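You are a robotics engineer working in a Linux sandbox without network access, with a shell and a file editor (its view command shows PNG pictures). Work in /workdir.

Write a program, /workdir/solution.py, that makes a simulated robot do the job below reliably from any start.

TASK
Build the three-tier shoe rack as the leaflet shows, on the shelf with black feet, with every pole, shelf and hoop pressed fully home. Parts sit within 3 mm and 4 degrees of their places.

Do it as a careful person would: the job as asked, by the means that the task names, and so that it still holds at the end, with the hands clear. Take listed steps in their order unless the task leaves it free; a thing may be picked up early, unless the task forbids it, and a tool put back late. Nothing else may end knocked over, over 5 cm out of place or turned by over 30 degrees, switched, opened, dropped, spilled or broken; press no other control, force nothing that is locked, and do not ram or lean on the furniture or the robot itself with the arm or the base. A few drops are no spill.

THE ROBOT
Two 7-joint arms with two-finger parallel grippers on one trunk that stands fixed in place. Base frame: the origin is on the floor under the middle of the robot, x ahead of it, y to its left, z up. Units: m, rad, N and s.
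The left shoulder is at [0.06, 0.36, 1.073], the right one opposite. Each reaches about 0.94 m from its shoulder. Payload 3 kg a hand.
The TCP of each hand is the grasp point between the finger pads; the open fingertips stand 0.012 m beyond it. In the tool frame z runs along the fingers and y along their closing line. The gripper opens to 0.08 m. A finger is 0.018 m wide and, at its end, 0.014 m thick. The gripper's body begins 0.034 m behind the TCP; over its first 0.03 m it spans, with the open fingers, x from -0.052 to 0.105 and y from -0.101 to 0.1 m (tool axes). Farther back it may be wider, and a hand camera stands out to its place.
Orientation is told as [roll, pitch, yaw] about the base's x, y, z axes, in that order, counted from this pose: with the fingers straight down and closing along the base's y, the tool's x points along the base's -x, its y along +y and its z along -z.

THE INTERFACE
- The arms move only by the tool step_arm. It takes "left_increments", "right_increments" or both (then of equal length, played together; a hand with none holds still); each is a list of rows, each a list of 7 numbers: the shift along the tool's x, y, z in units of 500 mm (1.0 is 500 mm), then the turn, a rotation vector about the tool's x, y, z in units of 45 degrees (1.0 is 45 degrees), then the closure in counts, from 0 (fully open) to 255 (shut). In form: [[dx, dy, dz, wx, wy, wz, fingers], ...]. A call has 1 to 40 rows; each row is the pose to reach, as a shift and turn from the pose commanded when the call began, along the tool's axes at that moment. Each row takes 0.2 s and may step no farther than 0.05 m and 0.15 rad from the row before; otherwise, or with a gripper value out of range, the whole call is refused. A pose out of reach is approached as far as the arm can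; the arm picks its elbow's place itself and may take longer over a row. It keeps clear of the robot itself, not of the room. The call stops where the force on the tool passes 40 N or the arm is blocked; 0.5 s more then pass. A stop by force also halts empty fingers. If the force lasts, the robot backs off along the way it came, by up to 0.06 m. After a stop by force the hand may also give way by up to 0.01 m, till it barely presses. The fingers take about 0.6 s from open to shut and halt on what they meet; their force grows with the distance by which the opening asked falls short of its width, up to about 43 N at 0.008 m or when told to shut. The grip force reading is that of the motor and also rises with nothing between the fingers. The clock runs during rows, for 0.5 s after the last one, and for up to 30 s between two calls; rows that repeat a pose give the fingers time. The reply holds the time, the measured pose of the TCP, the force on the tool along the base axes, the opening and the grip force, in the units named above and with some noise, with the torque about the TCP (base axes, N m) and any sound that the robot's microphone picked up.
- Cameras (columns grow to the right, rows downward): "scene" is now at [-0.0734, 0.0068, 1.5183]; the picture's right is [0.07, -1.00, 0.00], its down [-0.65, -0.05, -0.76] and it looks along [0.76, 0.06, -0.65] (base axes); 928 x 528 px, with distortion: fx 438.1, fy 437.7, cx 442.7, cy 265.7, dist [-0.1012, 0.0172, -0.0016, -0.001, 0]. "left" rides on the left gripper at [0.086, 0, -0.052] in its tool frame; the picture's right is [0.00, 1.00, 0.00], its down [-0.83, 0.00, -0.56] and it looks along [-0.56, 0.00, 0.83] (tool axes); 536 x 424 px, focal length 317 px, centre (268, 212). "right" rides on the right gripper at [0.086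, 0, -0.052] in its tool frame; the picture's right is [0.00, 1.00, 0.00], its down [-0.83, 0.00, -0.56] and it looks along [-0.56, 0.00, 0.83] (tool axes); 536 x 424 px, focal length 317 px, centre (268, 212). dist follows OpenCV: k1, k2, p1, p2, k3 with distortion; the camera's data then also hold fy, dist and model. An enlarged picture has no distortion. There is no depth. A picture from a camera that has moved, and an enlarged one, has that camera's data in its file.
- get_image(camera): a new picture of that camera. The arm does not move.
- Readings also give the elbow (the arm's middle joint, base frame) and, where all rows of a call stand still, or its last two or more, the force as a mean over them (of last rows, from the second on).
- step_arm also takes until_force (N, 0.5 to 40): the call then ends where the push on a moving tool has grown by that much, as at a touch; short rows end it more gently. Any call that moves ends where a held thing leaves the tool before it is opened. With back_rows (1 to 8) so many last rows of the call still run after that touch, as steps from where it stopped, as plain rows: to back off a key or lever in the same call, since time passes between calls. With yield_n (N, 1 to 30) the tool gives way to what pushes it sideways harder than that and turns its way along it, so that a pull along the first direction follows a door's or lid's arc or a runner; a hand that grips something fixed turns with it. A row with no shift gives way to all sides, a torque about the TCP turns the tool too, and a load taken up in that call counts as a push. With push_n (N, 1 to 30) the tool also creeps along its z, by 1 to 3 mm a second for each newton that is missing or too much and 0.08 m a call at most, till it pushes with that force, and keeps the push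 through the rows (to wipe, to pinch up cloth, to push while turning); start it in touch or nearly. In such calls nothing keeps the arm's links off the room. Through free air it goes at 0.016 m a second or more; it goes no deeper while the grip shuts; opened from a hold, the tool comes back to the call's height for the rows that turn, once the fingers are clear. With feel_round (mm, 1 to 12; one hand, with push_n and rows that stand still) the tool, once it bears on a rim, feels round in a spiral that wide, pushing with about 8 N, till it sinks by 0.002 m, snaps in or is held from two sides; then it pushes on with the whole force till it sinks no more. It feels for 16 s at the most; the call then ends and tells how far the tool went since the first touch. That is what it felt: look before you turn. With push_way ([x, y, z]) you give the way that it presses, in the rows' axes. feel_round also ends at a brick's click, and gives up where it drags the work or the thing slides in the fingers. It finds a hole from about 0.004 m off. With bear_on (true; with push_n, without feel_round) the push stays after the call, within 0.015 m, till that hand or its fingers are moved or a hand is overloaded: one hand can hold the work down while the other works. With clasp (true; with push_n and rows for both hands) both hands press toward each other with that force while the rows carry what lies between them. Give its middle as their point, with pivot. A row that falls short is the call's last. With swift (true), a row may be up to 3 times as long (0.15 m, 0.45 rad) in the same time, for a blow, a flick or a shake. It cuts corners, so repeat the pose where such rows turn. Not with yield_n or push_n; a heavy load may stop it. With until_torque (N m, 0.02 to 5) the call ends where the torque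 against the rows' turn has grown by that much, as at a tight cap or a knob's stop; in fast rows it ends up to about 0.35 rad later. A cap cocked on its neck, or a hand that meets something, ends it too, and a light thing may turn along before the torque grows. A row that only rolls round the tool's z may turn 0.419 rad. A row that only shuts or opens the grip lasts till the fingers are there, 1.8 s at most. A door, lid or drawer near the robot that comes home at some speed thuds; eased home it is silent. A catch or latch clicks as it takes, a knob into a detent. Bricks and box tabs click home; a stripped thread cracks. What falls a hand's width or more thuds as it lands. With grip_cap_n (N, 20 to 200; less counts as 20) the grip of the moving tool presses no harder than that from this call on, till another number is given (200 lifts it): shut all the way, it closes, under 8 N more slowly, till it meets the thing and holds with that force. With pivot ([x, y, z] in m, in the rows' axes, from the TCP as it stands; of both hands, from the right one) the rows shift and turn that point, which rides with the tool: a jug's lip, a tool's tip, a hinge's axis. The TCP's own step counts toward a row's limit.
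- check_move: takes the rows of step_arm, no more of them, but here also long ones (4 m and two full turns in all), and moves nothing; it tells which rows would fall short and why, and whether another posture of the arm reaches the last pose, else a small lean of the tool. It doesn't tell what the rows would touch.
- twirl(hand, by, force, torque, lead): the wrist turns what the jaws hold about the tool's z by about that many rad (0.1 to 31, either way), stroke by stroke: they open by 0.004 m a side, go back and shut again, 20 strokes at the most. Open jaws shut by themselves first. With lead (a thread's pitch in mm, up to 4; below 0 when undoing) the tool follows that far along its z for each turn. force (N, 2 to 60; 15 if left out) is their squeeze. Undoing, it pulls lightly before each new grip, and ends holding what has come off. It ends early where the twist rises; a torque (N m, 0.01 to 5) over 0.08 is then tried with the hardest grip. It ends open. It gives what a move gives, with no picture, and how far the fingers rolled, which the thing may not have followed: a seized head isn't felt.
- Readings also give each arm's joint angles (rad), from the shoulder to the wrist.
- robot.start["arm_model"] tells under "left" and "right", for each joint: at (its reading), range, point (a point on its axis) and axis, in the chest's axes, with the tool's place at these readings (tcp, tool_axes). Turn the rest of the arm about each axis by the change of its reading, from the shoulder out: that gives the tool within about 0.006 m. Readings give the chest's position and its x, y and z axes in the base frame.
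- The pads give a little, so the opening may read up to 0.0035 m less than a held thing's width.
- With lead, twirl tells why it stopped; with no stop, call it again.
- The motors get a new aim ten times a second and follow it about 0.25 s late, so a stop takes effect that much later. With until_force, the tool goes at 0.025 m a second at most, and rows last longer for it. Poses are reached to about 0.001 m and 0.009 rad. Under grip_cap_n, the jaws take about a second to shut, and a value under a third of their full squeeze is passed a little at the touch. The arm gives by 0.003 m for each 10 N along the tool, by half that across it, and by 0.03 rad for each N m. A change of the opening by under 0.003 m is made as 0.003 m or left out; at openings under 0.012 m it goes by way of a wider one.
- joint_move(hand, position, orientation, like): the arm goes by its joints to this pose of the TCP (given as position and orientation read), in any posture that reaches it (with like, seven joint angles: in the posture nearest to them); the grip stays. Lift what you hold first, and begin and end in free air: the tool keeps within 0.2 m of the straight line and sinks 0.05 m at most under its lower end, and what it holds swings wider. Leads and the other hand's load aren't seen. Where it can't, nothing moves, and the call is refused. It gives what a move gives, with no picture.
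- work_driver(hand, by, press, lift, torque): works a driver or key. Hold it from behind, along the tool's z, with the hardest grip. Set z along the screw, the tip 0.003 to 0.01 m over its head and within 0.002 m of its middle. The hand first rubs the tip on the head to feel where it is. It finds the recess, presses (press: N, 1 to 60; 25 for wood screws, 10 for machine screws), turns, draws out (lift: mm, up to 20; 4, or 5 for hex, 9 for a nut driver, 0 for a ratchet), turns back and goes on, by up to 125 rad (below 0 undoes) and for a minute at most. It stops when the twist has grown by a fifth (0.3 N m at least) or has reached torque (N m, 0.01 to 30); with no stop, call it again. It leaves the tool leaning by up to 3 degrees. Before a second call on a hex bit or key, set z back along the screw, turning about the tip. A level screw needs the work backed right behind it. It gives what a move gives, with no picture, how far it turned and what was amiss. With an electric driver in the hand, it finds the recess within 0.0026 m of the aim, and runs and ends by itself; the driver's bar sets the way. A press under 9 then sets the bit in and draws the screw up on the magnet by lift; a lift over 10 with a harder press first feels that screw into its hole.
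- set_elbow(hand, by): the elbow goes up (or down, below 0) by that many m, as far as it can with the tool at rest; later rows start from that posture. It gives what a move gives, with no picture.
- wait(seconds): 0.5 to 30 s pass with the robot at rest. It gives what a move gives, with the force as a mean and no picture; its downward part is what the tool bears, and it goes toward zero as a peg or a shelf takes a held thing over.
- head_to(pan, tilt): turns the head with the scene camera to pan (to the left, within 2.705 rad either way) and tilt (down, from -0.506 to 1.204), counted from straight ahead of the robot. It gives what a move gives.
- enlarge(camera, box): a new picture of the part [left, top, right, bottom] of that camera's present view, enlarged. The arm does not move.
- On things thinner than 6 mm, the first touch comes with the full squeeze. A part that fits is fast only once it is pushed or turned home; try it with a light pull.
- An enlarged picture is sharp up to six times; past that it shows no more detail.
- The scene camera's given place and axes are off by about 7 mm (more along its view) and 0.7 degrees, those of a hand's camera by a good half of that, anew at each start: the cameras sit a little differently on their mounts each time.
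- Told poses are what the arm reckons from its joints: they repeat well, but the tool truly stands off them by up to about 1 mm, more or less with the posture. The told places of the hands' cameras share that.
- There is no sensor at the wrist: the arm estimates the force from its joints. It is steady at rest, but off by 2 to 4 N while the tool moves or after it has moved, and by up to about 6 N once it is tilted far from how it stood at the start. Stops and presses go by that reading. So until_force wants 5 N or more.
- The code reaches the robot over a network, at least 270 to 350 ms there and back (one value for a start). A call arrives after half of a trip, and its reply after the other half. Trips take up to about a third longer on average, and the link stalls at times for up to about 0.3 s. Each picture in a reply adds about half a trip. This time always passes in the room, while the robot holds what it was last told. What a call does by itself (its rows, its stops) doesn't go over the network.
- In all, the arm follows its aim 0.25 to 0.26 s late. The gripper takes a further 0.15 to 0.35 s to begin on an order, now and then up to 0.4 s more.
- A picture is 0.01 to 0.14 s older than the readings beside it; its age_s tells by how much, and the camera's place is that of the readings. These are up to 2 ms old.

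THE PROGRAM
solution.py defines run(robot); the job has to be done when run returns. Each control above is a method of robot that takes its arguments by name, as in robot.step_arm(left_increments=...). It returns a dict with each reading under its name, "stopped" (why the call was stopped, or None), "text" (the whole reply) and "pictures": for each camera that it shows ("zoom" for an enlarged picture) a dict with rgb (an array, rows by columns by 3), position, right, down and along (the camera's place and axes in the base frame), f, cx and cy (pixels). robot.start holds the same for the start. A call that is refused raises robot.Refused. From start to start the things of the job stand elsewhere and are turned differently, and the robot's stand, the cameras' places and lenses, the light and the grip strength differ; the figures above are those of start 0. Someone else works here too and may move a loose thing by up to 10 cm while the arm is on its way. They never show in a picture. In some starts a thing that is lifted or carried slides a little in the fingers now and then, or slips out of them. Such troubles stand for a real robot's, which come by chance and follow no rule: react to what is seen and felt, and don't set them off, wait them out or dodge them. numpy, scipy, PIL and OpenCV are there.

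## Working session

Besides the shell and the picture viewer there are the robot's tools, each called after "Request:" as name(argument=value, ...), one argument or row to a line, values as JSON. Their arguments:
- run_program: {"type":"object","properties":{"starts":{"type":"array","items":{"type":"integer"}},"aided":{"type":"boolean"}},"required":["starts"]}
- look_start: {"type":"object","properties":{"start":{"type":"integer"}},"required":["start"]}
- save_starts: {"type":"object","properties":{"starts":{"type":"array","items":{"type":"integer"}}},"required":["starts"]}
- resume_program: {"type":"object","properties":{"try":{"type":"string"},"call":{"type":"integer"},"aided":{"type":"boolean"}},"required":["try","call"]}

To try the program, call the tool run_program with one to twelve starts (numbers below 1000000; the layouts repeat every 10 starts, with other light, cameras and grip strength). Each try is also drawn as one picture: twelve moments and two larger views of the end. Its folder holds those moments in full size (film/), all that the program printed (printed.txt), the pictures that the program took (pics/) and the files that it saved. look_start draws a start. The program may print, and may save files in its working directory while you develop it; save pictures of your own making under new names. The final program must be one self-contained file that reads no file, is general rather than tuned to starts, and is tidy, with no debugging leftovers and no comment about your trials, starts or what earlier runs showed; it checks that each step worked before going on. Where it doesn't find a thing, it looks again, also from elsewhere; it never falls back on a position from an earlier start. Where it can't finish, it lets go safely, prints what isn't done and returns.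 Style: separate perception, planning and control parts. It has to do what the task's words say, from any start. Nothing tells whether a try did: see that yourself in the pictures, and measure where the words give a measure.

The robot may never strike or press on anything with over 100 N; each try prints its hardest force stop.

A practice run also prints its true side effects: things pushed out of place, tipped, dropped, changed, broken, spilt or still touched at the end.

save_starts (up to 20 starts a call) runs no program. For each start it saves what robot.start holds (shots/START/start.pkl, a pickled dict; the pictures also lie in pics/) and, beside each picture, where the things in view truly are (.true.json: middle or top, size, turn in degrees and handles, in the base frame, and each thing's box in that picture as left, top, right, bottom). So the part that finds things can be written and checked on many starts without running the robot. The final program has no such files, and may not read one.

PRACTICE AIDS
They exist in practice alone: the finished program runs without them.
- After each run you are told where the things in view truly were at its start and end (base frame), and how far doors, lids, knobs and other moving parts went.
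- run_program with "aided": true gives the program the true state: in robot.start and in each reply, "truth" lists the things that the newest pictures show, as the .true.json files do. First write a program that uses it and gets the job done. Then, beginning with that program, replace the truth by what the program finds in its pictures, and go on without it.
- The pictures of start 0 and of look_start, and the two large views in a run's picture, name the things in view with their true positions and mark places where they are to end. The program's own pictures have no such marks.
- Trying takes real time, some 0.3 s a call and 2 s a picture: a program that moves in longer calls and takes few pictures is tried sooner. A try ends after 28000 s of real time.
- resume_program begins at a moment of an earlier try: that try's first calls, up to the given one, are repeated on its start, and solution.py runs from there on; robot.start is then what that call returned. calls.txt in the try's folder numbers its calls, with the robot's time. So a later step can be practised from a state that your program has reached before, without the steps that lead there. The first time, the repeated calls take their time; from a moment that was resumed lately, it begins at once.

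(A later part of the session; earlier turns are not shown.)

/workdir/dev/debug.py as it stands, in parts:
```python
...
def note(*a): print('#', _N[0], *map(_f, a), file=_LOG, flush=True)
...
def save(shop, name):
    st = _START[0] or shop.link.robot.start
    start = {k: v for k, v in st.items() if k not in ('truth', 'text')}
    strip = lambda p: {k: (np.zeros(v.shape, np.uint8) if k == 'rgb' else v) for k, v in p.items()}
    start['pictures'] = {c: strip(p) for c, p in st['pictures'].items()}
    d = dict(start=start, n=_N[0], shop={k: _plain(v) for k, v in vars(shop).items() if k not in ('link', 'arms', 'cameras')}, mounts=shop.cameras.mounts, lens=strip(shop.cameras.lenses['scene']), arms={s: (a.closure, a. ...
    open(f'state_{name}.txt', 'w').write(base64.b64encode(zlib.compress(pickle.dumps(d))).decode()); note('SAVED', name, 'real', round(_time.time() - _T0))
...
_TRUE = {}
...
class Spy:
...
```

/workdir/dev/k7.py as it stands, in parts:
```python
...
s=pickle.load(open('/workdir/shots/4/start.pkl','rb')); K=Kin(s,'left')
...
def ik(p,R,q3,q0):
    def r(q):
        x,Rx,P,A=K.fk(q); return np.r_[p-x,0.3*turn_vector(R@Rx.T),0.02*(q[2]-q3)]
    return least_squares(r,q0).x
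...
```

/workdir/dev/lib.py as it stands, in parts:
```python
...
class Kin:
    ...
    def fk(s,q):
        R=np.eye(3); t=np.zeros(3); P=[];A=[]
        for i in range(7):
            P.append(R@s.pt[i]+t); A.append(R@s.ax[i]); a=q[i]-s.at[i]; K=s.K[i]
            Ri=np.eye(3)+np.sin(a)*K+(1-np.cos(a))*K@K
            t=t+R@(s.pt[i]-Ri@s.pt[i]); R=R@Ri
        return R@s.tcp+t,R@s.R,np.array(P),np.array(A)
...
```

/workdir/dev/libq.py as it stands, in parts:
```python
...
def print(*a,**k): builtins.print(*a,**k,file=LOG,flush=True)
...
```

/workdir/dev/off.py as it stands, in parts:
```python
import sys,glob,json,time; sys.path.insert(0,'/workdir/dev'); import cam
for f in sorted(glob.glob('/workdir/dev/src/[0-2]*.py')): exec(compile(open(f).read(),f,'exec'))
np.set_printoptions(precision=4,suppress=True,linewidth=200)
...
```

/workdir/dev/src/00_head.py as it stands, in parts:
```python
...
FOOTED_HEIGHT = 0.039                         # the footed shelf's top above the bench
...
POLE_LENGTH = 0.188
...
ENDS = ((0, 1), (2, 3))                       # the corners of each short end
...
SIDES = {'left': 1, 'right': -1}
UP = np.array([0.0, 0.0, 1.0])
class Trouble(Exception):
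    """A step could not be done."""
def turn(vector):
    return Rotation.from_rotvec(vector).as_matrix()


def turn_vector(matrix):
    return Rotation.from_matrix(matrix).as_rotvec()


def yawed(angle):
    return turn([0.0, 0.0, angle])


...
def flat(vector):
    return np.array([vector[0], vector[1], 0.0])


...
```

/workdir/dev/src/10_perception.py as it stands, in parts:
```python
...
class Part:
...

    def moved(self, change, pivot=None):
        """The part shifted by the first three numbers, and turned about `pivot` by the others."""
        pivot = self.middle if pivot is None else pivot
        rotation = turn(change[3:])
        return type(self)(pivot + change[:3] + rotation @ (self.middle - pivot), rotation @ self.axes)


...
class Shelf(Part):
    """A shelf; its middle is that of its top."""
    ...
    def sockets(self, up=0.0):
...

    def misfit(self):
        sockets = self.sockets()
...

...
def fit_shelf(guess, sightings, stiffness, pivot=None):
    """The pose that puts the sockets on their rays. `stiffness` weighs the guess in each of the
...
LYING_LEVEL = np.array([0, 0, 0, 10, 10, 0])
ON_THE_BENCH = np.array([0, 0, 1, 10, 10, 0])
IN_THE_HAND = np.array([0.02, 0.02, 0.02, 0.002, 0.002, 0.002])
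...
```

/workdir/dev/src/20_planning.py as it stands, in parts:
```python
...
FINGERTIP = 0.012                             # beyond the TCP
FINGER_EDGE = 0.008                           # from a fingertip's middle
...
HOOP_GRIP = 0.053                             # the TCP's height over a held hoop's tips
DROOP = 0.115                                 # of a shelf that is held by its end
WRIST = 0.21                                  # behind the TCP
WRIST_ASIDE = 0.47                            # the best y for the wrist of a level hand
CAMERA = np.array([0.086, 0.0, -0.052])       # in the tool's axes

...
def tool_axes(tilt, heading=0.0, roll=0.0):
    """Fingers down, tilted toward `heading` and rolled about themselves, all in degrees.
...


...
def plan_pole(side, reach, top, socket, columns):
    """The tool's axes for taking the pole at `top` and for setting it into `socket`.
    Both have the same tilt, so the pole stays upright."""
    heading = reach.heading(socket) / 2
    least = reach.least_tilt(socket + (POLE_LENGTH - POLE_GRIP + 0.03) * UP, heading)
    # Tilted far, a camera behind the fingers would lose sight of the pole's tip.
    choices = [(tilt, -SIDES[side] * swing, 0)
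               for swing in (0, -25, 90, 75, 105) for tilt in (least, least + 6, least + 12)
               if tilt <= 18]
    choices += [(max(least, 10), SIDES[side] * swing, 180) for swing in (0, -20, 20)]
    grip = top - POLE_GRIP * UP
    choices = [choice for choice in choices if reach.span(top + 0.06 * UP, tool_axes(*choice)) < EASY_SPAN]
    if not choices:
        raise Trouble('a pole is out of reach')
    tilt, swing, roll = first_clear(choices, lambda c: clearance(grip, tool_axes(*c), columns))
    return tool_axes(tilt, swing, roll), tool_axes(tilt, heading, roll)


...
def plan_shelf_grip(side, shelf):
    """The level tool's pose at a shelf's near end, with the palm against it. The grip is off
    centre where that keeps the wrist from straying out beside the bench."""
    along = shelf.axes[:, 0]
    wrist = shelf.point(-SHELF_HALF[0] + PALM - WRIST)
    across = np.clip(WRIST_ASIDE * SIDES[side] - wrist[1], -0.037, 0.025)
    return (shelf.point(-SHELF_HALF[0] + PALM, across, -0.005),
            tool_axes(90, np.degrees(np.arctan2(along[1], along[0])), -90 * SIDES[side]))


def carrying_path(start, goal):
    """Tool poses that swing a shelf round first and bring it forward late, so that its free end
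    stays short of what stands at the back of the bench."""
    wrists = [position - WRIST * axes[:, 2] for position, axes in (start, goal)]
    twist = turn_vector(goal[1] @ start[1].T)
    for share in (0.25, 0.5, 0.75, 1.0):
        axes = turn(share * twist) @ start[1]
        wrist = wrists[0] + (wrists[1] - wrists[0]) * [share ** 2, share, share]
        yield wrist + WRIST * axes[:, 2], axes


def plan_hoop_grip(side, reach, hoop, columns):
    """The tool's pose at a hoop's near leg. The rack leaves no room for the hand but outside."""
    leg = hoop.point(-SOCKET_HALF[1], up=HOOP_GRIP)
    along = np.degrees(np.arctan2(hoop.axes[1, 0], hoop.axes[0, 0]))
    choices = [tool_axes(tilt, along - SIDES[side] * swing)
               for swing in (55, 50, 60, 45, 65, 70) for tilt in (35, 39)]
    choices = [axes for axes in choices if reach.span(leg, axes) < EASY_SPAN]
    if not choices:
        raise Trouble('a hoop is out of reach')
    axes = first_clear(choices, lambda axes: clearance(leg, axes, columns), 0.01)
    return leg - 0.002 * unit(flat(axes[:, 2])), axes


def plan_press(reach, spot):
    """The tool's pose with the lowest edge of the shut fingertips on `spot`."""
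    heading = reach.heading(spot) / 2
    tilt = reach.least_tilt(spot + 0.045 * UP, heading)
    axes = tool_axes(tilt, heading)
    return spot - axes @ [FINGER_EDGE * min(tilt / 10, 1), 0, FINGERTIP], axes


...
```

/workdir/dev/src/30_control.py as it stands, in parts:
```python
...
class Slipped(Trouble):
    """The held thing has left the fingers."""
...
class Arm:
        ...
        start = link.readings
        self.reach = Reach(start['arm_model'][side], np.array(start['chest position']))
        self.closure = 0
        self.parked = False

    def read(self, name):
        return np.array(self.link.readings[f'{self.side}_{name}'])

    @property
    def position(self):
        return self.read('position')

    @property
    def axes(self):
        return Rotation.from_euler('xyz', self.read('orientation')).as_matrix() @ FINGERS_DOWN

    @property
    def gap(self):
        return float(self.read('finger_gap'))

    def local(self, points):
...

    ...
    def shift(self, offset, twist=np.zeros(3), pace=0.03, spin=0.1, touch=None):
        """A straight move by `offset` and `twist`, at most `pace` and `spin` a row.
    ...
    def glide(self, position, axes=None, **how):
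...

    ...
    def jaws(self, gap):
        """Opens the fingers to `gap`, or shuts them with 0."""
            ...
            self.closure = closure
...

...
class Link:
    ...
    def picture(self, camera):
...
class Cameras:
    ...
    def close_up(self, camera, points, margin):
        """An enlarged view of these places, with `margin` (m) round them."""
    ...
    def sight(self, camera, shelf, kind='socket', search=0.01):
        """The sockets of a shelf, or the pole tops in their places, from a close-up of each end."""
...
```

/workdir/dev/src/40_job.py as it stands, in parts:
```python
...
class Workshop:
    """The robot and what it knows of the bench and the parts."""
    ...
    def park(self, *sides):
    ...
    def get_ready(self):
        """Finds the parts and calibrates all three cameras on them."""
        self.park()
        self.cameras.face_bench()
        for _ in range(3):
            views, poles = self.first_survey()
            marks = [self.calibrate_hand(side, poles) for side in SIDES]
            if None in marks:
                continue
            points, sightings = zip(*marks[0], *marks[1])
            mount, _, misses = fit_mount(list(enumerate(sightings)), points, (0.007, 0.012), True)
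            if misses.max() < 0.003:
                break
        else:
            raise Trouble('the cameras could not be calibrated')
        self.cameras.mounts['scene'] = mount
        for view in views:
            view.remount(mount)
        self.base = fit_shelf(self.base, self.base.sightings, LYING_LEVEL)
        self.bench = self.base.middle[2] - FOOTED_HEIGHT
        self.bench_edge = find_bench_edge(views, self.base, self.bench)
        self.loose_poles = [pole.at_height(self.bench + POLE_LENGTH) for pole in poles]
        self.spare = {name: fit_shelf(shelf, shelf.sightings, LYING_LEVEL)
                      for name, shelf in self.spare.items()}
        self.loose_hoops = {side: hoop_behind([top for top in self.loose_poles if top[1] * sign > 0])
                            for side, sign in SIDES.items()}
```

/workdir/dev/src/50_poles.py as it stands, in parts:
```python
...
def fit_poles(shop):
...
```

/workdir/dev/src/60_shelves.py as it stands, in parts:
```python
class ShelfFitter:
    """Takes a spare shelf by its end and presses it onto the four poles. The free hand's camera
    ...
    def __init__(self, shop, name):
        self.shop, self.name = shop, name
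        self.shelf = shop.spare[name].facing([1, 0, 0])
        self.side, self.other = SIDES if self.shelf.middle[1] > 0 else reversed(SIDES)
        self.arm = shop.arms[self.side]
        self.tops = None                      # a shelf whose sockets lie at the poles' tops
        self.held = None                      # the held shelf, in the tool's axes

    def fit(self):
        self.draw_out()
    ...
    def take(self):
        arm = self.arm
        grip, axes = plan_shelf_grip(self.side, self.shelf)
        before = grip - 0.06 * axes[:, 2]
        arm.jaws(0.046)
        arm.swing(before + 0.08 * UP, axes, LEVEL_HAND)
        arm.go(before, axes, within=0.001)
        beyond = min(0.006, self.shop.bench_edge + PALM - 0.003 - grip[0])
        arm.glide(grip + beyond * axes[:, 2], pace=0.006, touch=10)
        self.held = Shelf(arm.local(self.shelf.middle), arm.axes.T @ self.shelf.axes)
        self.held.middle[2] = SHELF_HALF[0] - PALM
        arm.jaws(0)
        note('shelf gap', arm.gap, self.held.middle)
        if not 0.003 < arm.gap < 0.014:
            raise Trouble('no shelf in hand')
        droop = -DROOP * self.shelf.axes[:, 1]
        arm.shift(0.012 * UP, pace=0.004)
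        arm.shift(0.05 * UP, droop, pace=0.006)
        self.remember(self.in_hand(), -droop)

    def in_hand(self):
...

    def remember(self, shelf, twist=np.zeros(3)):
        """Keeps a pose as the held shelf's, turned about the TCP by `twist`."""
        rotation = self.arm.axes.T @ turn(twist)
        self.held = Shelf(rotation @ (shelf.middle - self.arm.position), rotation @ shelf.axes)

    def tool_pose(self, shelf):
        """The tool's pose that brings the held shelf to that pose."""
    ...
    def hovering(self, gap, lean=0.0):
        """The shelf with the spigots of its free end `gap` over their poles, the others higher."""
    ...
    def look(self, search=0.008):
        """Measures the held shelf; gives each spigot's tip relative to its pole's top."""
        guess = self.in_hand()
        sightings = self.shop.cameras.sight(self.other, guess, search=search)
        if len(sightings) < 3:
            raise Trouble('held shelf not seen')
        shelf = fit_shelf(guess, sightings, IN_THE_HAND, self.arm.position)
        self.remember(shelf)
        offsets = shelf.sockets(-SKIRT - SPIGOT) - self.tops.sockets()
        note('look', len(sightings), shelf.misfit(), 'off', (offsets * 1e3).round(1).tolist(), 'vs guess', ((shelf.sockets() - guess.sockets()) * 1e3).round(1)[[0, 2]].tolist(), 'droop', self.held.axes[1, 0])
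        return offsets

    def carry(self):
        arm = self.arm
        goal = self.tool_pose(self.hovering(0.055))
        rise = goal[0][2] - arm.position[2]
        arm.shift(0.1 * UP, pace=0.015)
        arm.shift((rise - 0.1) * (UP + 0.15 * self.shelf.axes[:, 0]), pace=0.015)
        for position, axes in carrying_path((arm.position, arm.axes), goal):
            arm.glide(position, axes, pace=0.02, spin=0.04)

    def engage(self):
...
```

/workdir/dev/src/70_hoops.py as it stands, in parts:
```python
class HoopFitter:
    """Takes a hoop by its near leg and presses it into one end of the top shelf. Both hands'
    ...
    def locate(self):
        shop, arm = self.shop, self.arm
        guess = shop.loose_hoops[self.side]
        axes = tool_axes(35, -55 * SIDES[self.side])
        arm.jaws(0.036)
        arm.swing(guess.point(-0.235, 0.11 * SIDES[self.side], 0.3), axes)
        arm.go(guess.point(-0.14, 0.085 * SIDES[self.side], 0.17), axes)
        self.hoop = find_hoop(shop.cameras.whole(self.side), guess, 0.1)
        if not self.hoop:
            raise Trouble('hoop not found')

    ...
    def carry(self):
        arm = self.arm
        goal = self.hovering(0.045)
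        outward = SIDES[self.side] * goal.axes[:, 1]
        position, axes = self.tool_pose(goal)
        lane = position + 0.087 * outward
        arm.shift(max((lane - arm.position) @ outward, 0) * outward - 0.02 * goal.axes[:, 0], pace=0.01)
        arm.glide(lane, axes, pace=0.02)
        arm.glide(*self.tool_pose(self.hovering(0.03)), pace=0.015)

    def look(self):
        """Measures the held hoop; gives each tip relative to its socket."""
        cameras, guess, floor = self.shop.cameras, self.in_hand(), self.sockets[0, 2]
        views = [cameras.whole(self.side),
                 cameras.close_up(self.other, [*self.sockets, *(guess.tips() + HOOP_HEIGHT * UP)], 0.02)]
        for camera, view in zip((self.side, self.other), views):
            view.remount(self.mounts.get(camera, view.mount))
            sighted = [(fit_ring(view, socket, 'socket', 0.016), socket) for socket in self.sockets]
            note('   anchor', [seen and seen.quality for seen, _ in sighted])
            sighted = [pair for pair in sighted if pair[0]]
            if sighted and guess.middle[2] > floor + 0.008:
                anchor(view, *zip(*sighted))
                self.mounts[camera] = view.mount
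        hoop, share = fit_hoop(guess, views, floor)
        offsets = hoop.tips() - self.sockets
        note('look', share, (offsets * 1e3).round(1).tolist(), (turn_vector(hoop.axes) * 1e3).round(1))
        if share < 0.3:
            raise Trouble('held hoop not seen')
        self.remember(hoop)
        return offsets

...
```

```bash
cd /workdir
python - <<'E'
def sub(p,*pairs):
    p='dev/src/'+p; s=open(p).read()
    for a,b in pairs:
        assert s.count(a)==1,(p,a,s.count(a)); s=s.replace(a,b)
    open(p,'w').write(s)
sub('20_planning.py',
("""    choices = [(tilt, -SIDES[side] * swing, 0)
               for swing in (0, -25, 90, 75, 105) for tilt in (least, least + 6, least + 12)
               if tilt <= 18]
""","""    choices = [(tilt, -SIDES[side] * swing, 0) for swing in (0, -25, 90, 75, 105)
               for tilt in (least, least + 6, least + 12, 16, 20) if least <= tilt <= 20]
"""),
("""    choices = [tool_axes(tilt, along - SIDES[side] * swing)
               for swing in (55, 50, 60, 45, 65, 70) for tilt in (35, 39)]
""","""    choices = [tool_axes(HOOP_TILT, along - SIDES[side] * swing) for swing in (52, 57, 47, 62, 42)]
"""),
("DROOP = 0.115  ","HOOP_TILT = 48                                # degrees; keeps the forearm off the rack\nDROOP = 0.115  "),
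("WRIST = 0.21  ","SAG = 75.0                                    # more droop for each m that it pries the fingers open\nRAISED = 0.3                                  # a carried shelf points up, so it settles into the hand\nWRIST = 0.21  "),
('''    axes = tool_axes(tilt, heading)
    return spot - axes @ [FINGER_EDGE * min(tilt / 10, 1), 0, FINGERTIP], axes
''','''    axes = tool_axes(tilt, heading, 180)
    return spot - axes @ [-FINGER_EDGE * min(tilt / 10, 1), 0, FINGERTIP], axes
'''),
('''def carrying_path(start, goal):
    """Tool poses that swing a shelf round first and bring it forward late, so that its free end
    stays short of what stands at the back of the bench."""
    wrists = [position - WRIST * axes[:, 2] for position, axes in (start, goal)]
    twist = turn_vector(goal[1] @ start[1].T)
    for share in (0.25, 0.5, 0.75, 1.0):
        axes = turn(share * twist) @ start[1]
        wrist = wrists[0] + (wrists[1] - wrists[0]) * [share ** 2, share, share]
        yield wrist + WRIST * axes[:, 2], axes
''','''def shelf_axes(yaw, raised=0.0):
    return yawed(yaw) @ turn([0.0, -raised, 0.0])


def carrying_path(side, reach, start, yaw, goal, goal_yaw):
    """Places of the TCP with the held shelf's axes, in short stages, from over the rest to over
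    the rack. The shelf first turns in a little, as the wrist can't roll to point straight away
    from the shoulder. It swings round before it comes forward, to stay short of the wall."""
    def level(angle):
        return WRIST * yawed(angle)[:, 0]

    outward = SIDES[side] * (np.radians(reach.heading(start - level(yaw))) - yaw)
    yaw -= SIDES[side] * np.clip((0.42 - outward) / 1.6, 0, 0.1)
    yield start + 0.05 * UP, shelf_axes(yaw, RAISED / 3)
    low = start + 0.12 * UP - 0.01 * yawed(yaw)[:, 0]
    high = flat(low) + 0.15 * (goal[2] - low[2]) * yawed(yaw)[:, 0] + goal[2] * UP
    for place in np.linspace(low, high, 2 + int((goal[2] - low[2]) / 0.08)):
        yield place, shelf_axes(yaw, RAISED)
    first, last = high - level(yaw), goal - level(goal_yaw)
    for share in np.linspace(0, 1, 7)[1:]:
        heading = yaw + share * (goal_yaw - yaw)
        yield (first + (last - first) * [share ** 2, share, share] + level(heading),
               shelf_axes(heading, RAISED))
'''))
sub('10_perception.py',
('''    def moved(self, change''','''    @property
    def yaw(self):
        return np.arctan2(self.axes[1, 0], self.axes[0, 0])

    def moved(self, change'''))
sub('20_planning.py',
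("""    along = shelf.axes[:, 0]
    wrist = shelf""","""    wrist = shelf"""),
("np.degrees(np.arctan2(along[1], along[0]))","np.degrees(shelf.yaw)"),
("""    along = np.degrees(np.arctan2(hoop.axes[1, 0], hoop.axes[0, 0]))
    choices = [tool_axes(HOOP_TILT, along - SIDES[side] * swing) for swing in (52, 57, 47, 62, 42)]
""","""    choices = [tool_axes(HOOP_TILT, np.degrees(hoop.yaw) - SIDES[side] * swing)
               for swing in (52, 57, 47, 62, 42)]
"""))
sub('40_job.py',
("""        self.base = fit_shelf(self.base, self.base.sightings, LYING_LEVEL)
        self.bench = self.base.middle[2] - FOOTED_HEIGHT
""","""        heights = np.array(points)[:, 2]
        self.bench = np.mean(heights - np.where(heights > heights.min() + 0.1, POLE_LENGTH, FOOTED_HEIGHT))
        self.base.middle[2] = self.bench + FOOTED_HEIGHT
        self.base = fit_shelf(self.base, self.base.sightings, ON_THE_BENCH)
        note('bench', self.bench, self.base.middle)
"""))
sub('60_shelves.py',
("""        self.held = None                      # the held shelf, in the tool's axes
""","""        self.held = None                      # the held shelf, in the tool's axes
        self.gap = None                       # the fingers' opening that goes with it
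"""),
("""        self.remember(self.in_hand(), -droop)
""","""        self.remember(self.in_hand().moved(np.append(np.zeros(3), -droop), arm.position))
"""),
('''    def remember(self, shelf, twist=np.zeros(3)):
        """Keeps a pose as the held shelf's, turned about the TCP by `twist`."""
        rotation = self.arm.axes.T @ turn(twist)
        self.held = Shelf(rotation @ (shelf.middle - self.arm.position), rotation @ shelf.axes)
''','''    def remember(self, shelf):
        self.held = Shelf(self.arm.local(shelf.middle), self.arm.axes.T @ shelf.axes)
        self.gap = self.arm.gap

    def drooped(self, angle):
        shelf = self.in_hand()
        return shelf.moved(np.append(np.zeros(3), angle * shelf.axes[:, 1]), self.arm.position)

    def check_grip(self):
        """A shelf that sags in the fingers pries them open, which tells by about how much."""
        if self.arm.gap < 0.003:
            raise Slipped(f'the {self.name} shelf slipped out of the hand')
        pried = self.arm.gap - self.gap
        if abs(pried) > 0.001:
            note('PRIED', pried)
            self.remember(self.drooped(np.clip(SAG * pried, -0.35, 0.35)))
'''),
("self.remember(self.in_hand().moved(np.append(np.zeros(3), -droop), arm.position))","self.remember(self.drooped(DROOP))"),
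("""        droop = -DROOP * self.shelf.axes[:, 1]
""",""),
("arm.shift(0.05 * UP, droop, pace=0.006)","arm.shift(0.05 * UP, -DROOP * self.shelf.axes[:, 1], pace=0.006)"),
("""        guess = self.in_hand()
        sightings = self.shop.cameras.sight(self.other, guess, search=search)
        if len(sightings) < 3:
            raise Trouble('held shelf not seen')
        shelf = fit_shelf(guess, sightings, IN_THE_HAND, self.arm.position)
        self.remember(shelf)
""","""        self.check_grip()
        for droop, search in ((0, search), (0, 0.04), (0.12, 0.04), (-0.12, 0.04), (0.24, 0.04)):
            guess = self.drooped(droop)
            sightings = self.shop.cameras.sight(self.other, guess, search=search)
            shelf = fit_shelf(guess, sightings, IN_THE_HAND, self.arm.position)
            if len(sightings) >= 3 and shelf.misfit() < 0.001:
                break
        else:
            raise Trouble(f'the {self.name} shelf was not seen in the hand')
        self.remember(shelf)
"""),
("""        goal = self.tool_pose(self.hovering(0.055))
        rise = goal[0][2] - arm.position[2]
        arm.shift(0.1 * UP, pace=0.015)
        arm.shift((rise - 0.1) * (UP + 0.15 * self.shelf.axes[:, 0]), pace=0.015)
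        for position, axes in carrying_path((arm.position, arm.axes), goal):
            arm.glide(position, axes, pace=0.02, spin=0.04)
""","""        goal, _ = self.tool_pose(self.hovering(0.11))
        for position, axes in carrying_path(self.side, arm.reach, arm.position, self.shelf.yaw,
                                            goal, self.tops.yaw):
            arm.glide(position, axes @ self.held.axes.T, pace=0.02, spin=0.04)
            self.check_grip()
        arm.glide(*self.tool_pose(self.hovering(0.085, -0.06)), pace=0.01, spin=0.04)
"""))
sub('70_hoops.py',
("axes = tool_axes(35, -55 * SIDES[self.side])","axes = tool_axes(35, -52 * SIDES[self.side])"),
("arm.glide(*self.tool_pose(self.hovering(0.03)), pace=0.015)","arm.glide(*self.tool_pose(self.hovering(0.04)), pace=0.015)"),
("goal = self.hovering(0.045)","goal = self.hovering(0.05)"),
("guess.middle[2] > floor + 0.008","guess.middle[2] > floor + 0.025"))
E
cat > dev/m1.py <<'E'
def lean_pictures(shop, tiers, loose=False):
    for side in SIDES:
        arm = shop.arms[side]; arm.jaws(0.08)
        for tier in tiers:
            axes = tool_axes(55, -42 * SIDES[side])
            eye = np.array([0.42, 0.36 * SIDES[side], shop.base.middle[2] + 0.116 + tier * 0.192])
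            arm.swing(eye - axes @ CAMERA, axes)
            feet = shop.base.sockets(tier * 0.192)
            groups = [np.array([t for t in shop.loose_poles if t[1] * s > 0]) - 0.16 * UP for s in (-1, 1)] if loose else [feet[list(e)] for e in ENDS]
            for g in groups: shop.cameras.close_up(side, [*g, *(g + 0.172 * UP)], 0.025)
        arm.park()

def run(robot):
    shop = Workshop(Spy(robot))
    try:
        shop.get_ready(); save(shop, 'ready')
        lean_pictures(shop, [0], True)
        fit_poles(shop); save(shop, 'poles1')
        ShelfFitter(shop, 'grid').fit(); save(shop, 'shelf1')
        fit_poles(shop); save(shop, 'poles2')
        ShelfFitter(shop, 'wood-topped').fit(); save(shop, 'shelf2')
        for side in SIDES: HoopFitter(shop, side).fit(); save(shop, 'hoop' + side)
        lean_pictures(shop, [1, 0]); save(shop, 'end')
        shop.link.picture('scene')
    except Exception as e:
        note('FAILED', traceback.format_exc()[-600:]); print('FAILED', _N[0], repr(e))
        for c in ('scene', 'left', 'right'): shop.link.picture(c)
    note('END', {k: np.round(v[-1], 4).tolist() for k, v in _TRUE.items()})
E
cat > dev/k8.py <<'E'
exec(open('/workdir/dev/k7.py').read().split("L=[")[0])
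for name,c,yaw,top in (('grid',(.76,.417),4,.951),('grid',(.79,.433),-2,.951),('wood',(.8,.489),3,1.143),('wood',(.8,.513),0,1.143),('wood',(.8,.51),-2,1.143)):
  for extra in (0,0.3):
    sh=Shelf(np.array([.8,c[1],.805]),yawed(np.radians(yaw))); g,ax=plan_shelf_grip('left',sh)
    held=(turn(-(DROOP+extra)*sh.axes[:,1])@ax).T@sh.axes; off=(g-sh.middle)@sh.axes[:,1]
    goal=np.array([.765+off,.1835,top+.036+.11]); q=np.array([-.55,.55,.18,2.55,2.7,1.6,-1.6]); rows=[]
    for p,a in carrying_path('left',rc,g+.062*UP,sh.yaw,goal,-np.pi/2):
        R=a@held.T; q=ik(p,R,.2,q); rows.append(np.r_[q,K.fk(q)[2][5]])
    rows=np.array(rows); print(name,yaw,extra,len(rows),'min',rows.min(0).round(2),'max',rows.max(0).round(3))
E
python dev/k8.py
```

```text
grid 4 0 10 min [-0.47 -0.08  0.2   1.31  1.76  1.51 -1.63  0.35  0.39  0.95] max [-0.18   0.888  0.2    2.754  2.934  1.861 -0.581  0.716  0.438  1.093]
grid 4 0.3 10 min [-0.52  0.16  0.2   1.28  1.99  1.93 -1.74  0.36  0.37  0.89] max [-0.147  0.994  0.2    2.69   2.911  2.268 -0.597  0.717  0.448  1.028]
grid -2 0 10 min [-0.59 -0.05  0.2   1.32  1.76  1.53 -1.6   0.35  0.39  0.95] max [-0.182  0.877  0.2    2.711  2.796  1.834 -0.588  0.714  0.479  1.093]
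grid -2 0.3 10 min [-0.63  0.19  0.2   1.3   1.99  1.94 -1.71  0.36  0.37  0.89] max [-0.149  0.984  0.2    2.65   2.788  2.221 -0.604  0.715  0.49   1.027]
wood 3 0 12 min [-0.63 -0.36  0.2   1.38  1.85  1.   -1.6   0.35  0.39  0.95] max [-0.181  0.572  0.2    2.701  2.821  1.829 -0.35   0.686  0.49   1.28 ]
wood 3 0.3 12 min [-0.67 -0.23  0.2   1.44  2.12  1.45 -1.71  0.36  0.36  0.89] max [-0.148  0.674  0.2    2.637  2.919  2.216 -0.414  0.688  0.5    1.217]
wood 0 0 12 min [-0.62 -0.36  0.2   1.59  1.86  1.   -1.6   0.35  0.39  0.95] max [-0.204  0.432  0.2    2.705  2.822  1.831 -0.41   0.647  0.487  1.28 ]
wood 0 0.3 12 min [-0.66 -0.23  0.2   1.64  2.12  1.45 -1.71  0.36  0.37  0.89] max [-0.169  0.673  0.2    2.641  2.919  2.218 -0.469  0.65   0.497  1.217]
wood -2 0 12 min [-0.63 -0.36  0.2   1.59  1.86  1.   -1.6   0.35  0.39  0.95] max [-0.204  0.432  0.2    2.705  2.817  1.831 -0.41   0.647  0.491  1.28 ]
wood -2 0.3 12 min [-0.67 -0.23  0.2   1.64  2.12  1.45 -1.71  0.36  0.37  0.89] max [-0.169  0.673  0.2    2.64   2.916  2.217 -0.469  0.65   0.501  1.217]
```

```bash
cd /workdir; python - <<'E'
s=open('dev/src/20_planning.py').read()
a=s.index('def carrying_path'); b=s.index('def plan_hoop_grip')
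s=s[:a]+'''def carrying_path(side, start, goal, goal_yaw):
    """Places of the TCP with the held shelf's axes, in short stages, from over the rest to over
    the rack. The shelf rises beside the rack, turned in a little, as the wrist can't roll to point
    straight away from the shoulder. It swings round before it comes forward, clear of the wall."""
    yaw = -0.08 * SIDES[side]
    first = LANE * [1, SIDES[side], 0] + goal[2] * UP
    last = goal - WRIST * yawed(goal_yaw)[:, 0]
    top = first + WRIST * yawed(yaw)[:, 0]
    yield flat(top) + (start[2] + 0.05) * UP, shelf_axes(yaw, RAISED / 3)
    for z in np.linspace(start[2] + 0.12, goal[2], 2 + int((goal[2] - start[2] - 0.12) / 0.08)):
        yield flat(top) - 0.015 * yawed(yaw)[:, 0] + z * UP, shelf_axes(yaw, RAISED)
    for share in np.linspace(0, 1, 7)[1:]:
        heading = yaw + share * (goal_yaw - yaw)
        yield (first + (last - first) * [share ** 2, share, share] + WRIST * yawed(heading)[:, 0],
               shelf_axes(heading, RAISED))


'''+s[b:]
s=s.replace("CAMERA = np.array(","LANE = np.array([0.36, 0.483, 0.0])           # where that wrist rises with a shelf\nCAMERA = np.array(")
open('dev/src/20_planning.py','w').write(s)
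s=open('dev/src/60_shelves.py').read()
s=s.replace("""carrying_path(self.side, arm.reach, arm.position, self.shelf.yaw,
                                            goal, self.tops.yaw):""","""carrying_path(self.side, arm.position, goal, self.tops.yaw):""")
open('dev/src/60_shelves.py','w').write(s)
s=open('dev/k8.py').read()
s=s.replace("carrying_path('left',rc,g+.062*UP,sh.yaw,goal,-np.pi/2)","carrying_path('left',g+.062*UP,goal,-np.pi/2)").replace("print(name,yaw,extra,len(rows),'min',rows.min(0).round(2),'max',rows.max(0).round(3))","print(name,yaw,extra,'q5',rows[:,4].round(2),'q4',rows[:,3].max().round(2),'wy',rows[:,8].round(3))")
open('dev/k8.py','w').write(s)
E
python dev/k8.py | sed -n '1,2p;5,6p'; for s in 0 2 5; do n=$(grep "shelf gap" runs/037_start$s/log.txt | tail -1 | cut -d' ' -f2); grep -E "^($((n+2))|$((n+3))|$((n+4))) " runs/037_start$s/log.txt | sed -e 's/ F .* q / q /' | cut -c1-140; done
```

```text
grid 4 0 q5 [2.61 2.61 2.69 2.74 2.58 2.42 2.25 2.08 1.91 1.76] q4 2.8 wy [0.487 0.485 0.475 0.466 0.449 0.435 0.422 0.411 0.401 0.392]
grid 4 0.3 q5 [2.47 2.48 2.61 2.73 2.59 2.45 2.31 2.19 2.07 1.99] q4 2.75 wy [0.497 0.496 0.485 0.475 0.456 0.438 0.421 0.404 0.388 0.372]
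wood 3 0 q5 [2.61 2.61 2.71 2.76 2.75 2.72 2.58 2.45 2.31 2.16 2.   1.85] q4 2.79 wy [0.487 0.485 0.472 0.461 0.451 0.441 0.421 0.407 0.398 0.392 0.389 0.385]
wood 3 0.3 q5 [2.47 2.48 2.66 2.78 2.85 2.88 2.76 2.64 2.51 2.37 2.23 2.12] q4 2.76 wy [0.497 0.496 0.482 0.469 0.459 0.452 0.429 0.41  0.395 0.383 0.373 0.363]
380 step_ r 637.7 [0.5877, -0.492, 0.8567] [1.677, 0.002, -1.567] q [-0.56, 0.55, 0.14, 2.53, 2.69, 1.59, -1.61]  
381 step_ r 640.0 [0.5876, -0.4919, 0.9575] [1.686, -0.002, -1.567] q [-0.56, 0.22, 0.17, 2.64, 2.74, 1.4, -1.49]  
382 step_ r 644.6 [0.6296, -0.4913, 1.2266] [1.688, -0.002, -1.567] q [-0.48, -0.29, 0.2, 2.37, 2.69, 0.7, -1.13]  
382 step_ r 620.7 [0.586, -0.4796, 0.8624] [1.682, 0.004, -1.615] q [-0.57, 0.53, 0.19, 2.57, 2.78, 1.6, -1.64]  
383 step_ r 622.9 [0.5857, -0.4798, 0.9626] [1.691, 0.007, -1.614] q [-0.57, 0.18, 0.24, 2.67, 2.84, 1.4, -1.52]  
384 step_ r 626.3 [0.5909, -0.4615, 0.9973] [1.588, -0.028, -1.585] q [-1.82, 0.51, 1.46, 2.62, 2.75, 0.98, -1.9] STOP stopped in row 4 (rig
381 step_ r 659.9 [0.5827, -0.4686, 0.8613] [1.684, 0.0, -1.567] q [-0.55, 0.53, 0.18, 2.58, 2.73, 1.61, -1.64]  
382 step_ r 662.4 [0.5832, -0.4689, 0.9613] [1.686, -0.004, -1.567] q [-0.55, 0.18, 0.22, 2.68, 2.8, 1.4, -1.52]  
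383 step_ r 666.9 [0.6239, -0.4683, 1.2284] [1.688, -0.003, -1.567] q [-0.48, -0.32, 0.24, 2.4, 2.75, 0.68, -1.16]  
```

```bash
cd /workdir; ls; ls dev dev/src runs | head -120; wc -l dev/src/*
```

```text
dev
pics
runs
shots
solution.py
start0
dev:
build.sh
cam.py
debug.py
e1.py
e2.py
e3.py
e4.py
e5.py
e6.py
e7.py
k1.py
k2.py
k3.py
k4.py
k5.py
k6.py
k7.py
k8.py
l.sh
lib.py
libq.py
m1.py
m2.py
mont.py
off.py
p.sh
src
t1.py
t10.py
t11.py
t12.py
t2.py
t3.py
t4.py
t5.py
t6.py
t7.py
t8.py
t9.py
vis.py

dev/src:
00_head.py
10_perception.py
20_planning.py
30_control.py
40_job.py
50_poles.py
60_shelves.py
70_hoops.py
90_run.py

runs:
002_start1
003_start2
004_start5
005_start3
006_start3
007_start4
008_start4
009_start0
009_start1
009_start11
009_start2
009_start3
009_start4
009_start5
009_start7
010_start4
011_start4
012_start1
012_start7
013_start4
014_start4
015_start4
016_start4
017_start4
018_start4
019_start4
020_start4
021_start4
022_start4
023_start4
024_start4
025_start4
026_start4
027_start4
028_start4
029_start4
030_start4
031_start4
032_start4
033_start4
034_start4
035_start4
036_start4
037_start0
037_start1
037_start2
037_start3
037_start5
037_start6
038_start6
   75 dev/src/00_head.py
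  499 dev/src/10_perception.py
  196 dev/src/20_planning.py
  207 dev/src/30_control.py
  169 dev/src/40_job.py
   98 dev/src/50_poles.py
  200 dev/src/60_shelves.py
  131 dev/src/70_hoops.py
    4 dev/src/90_run.py
 1579 total
```

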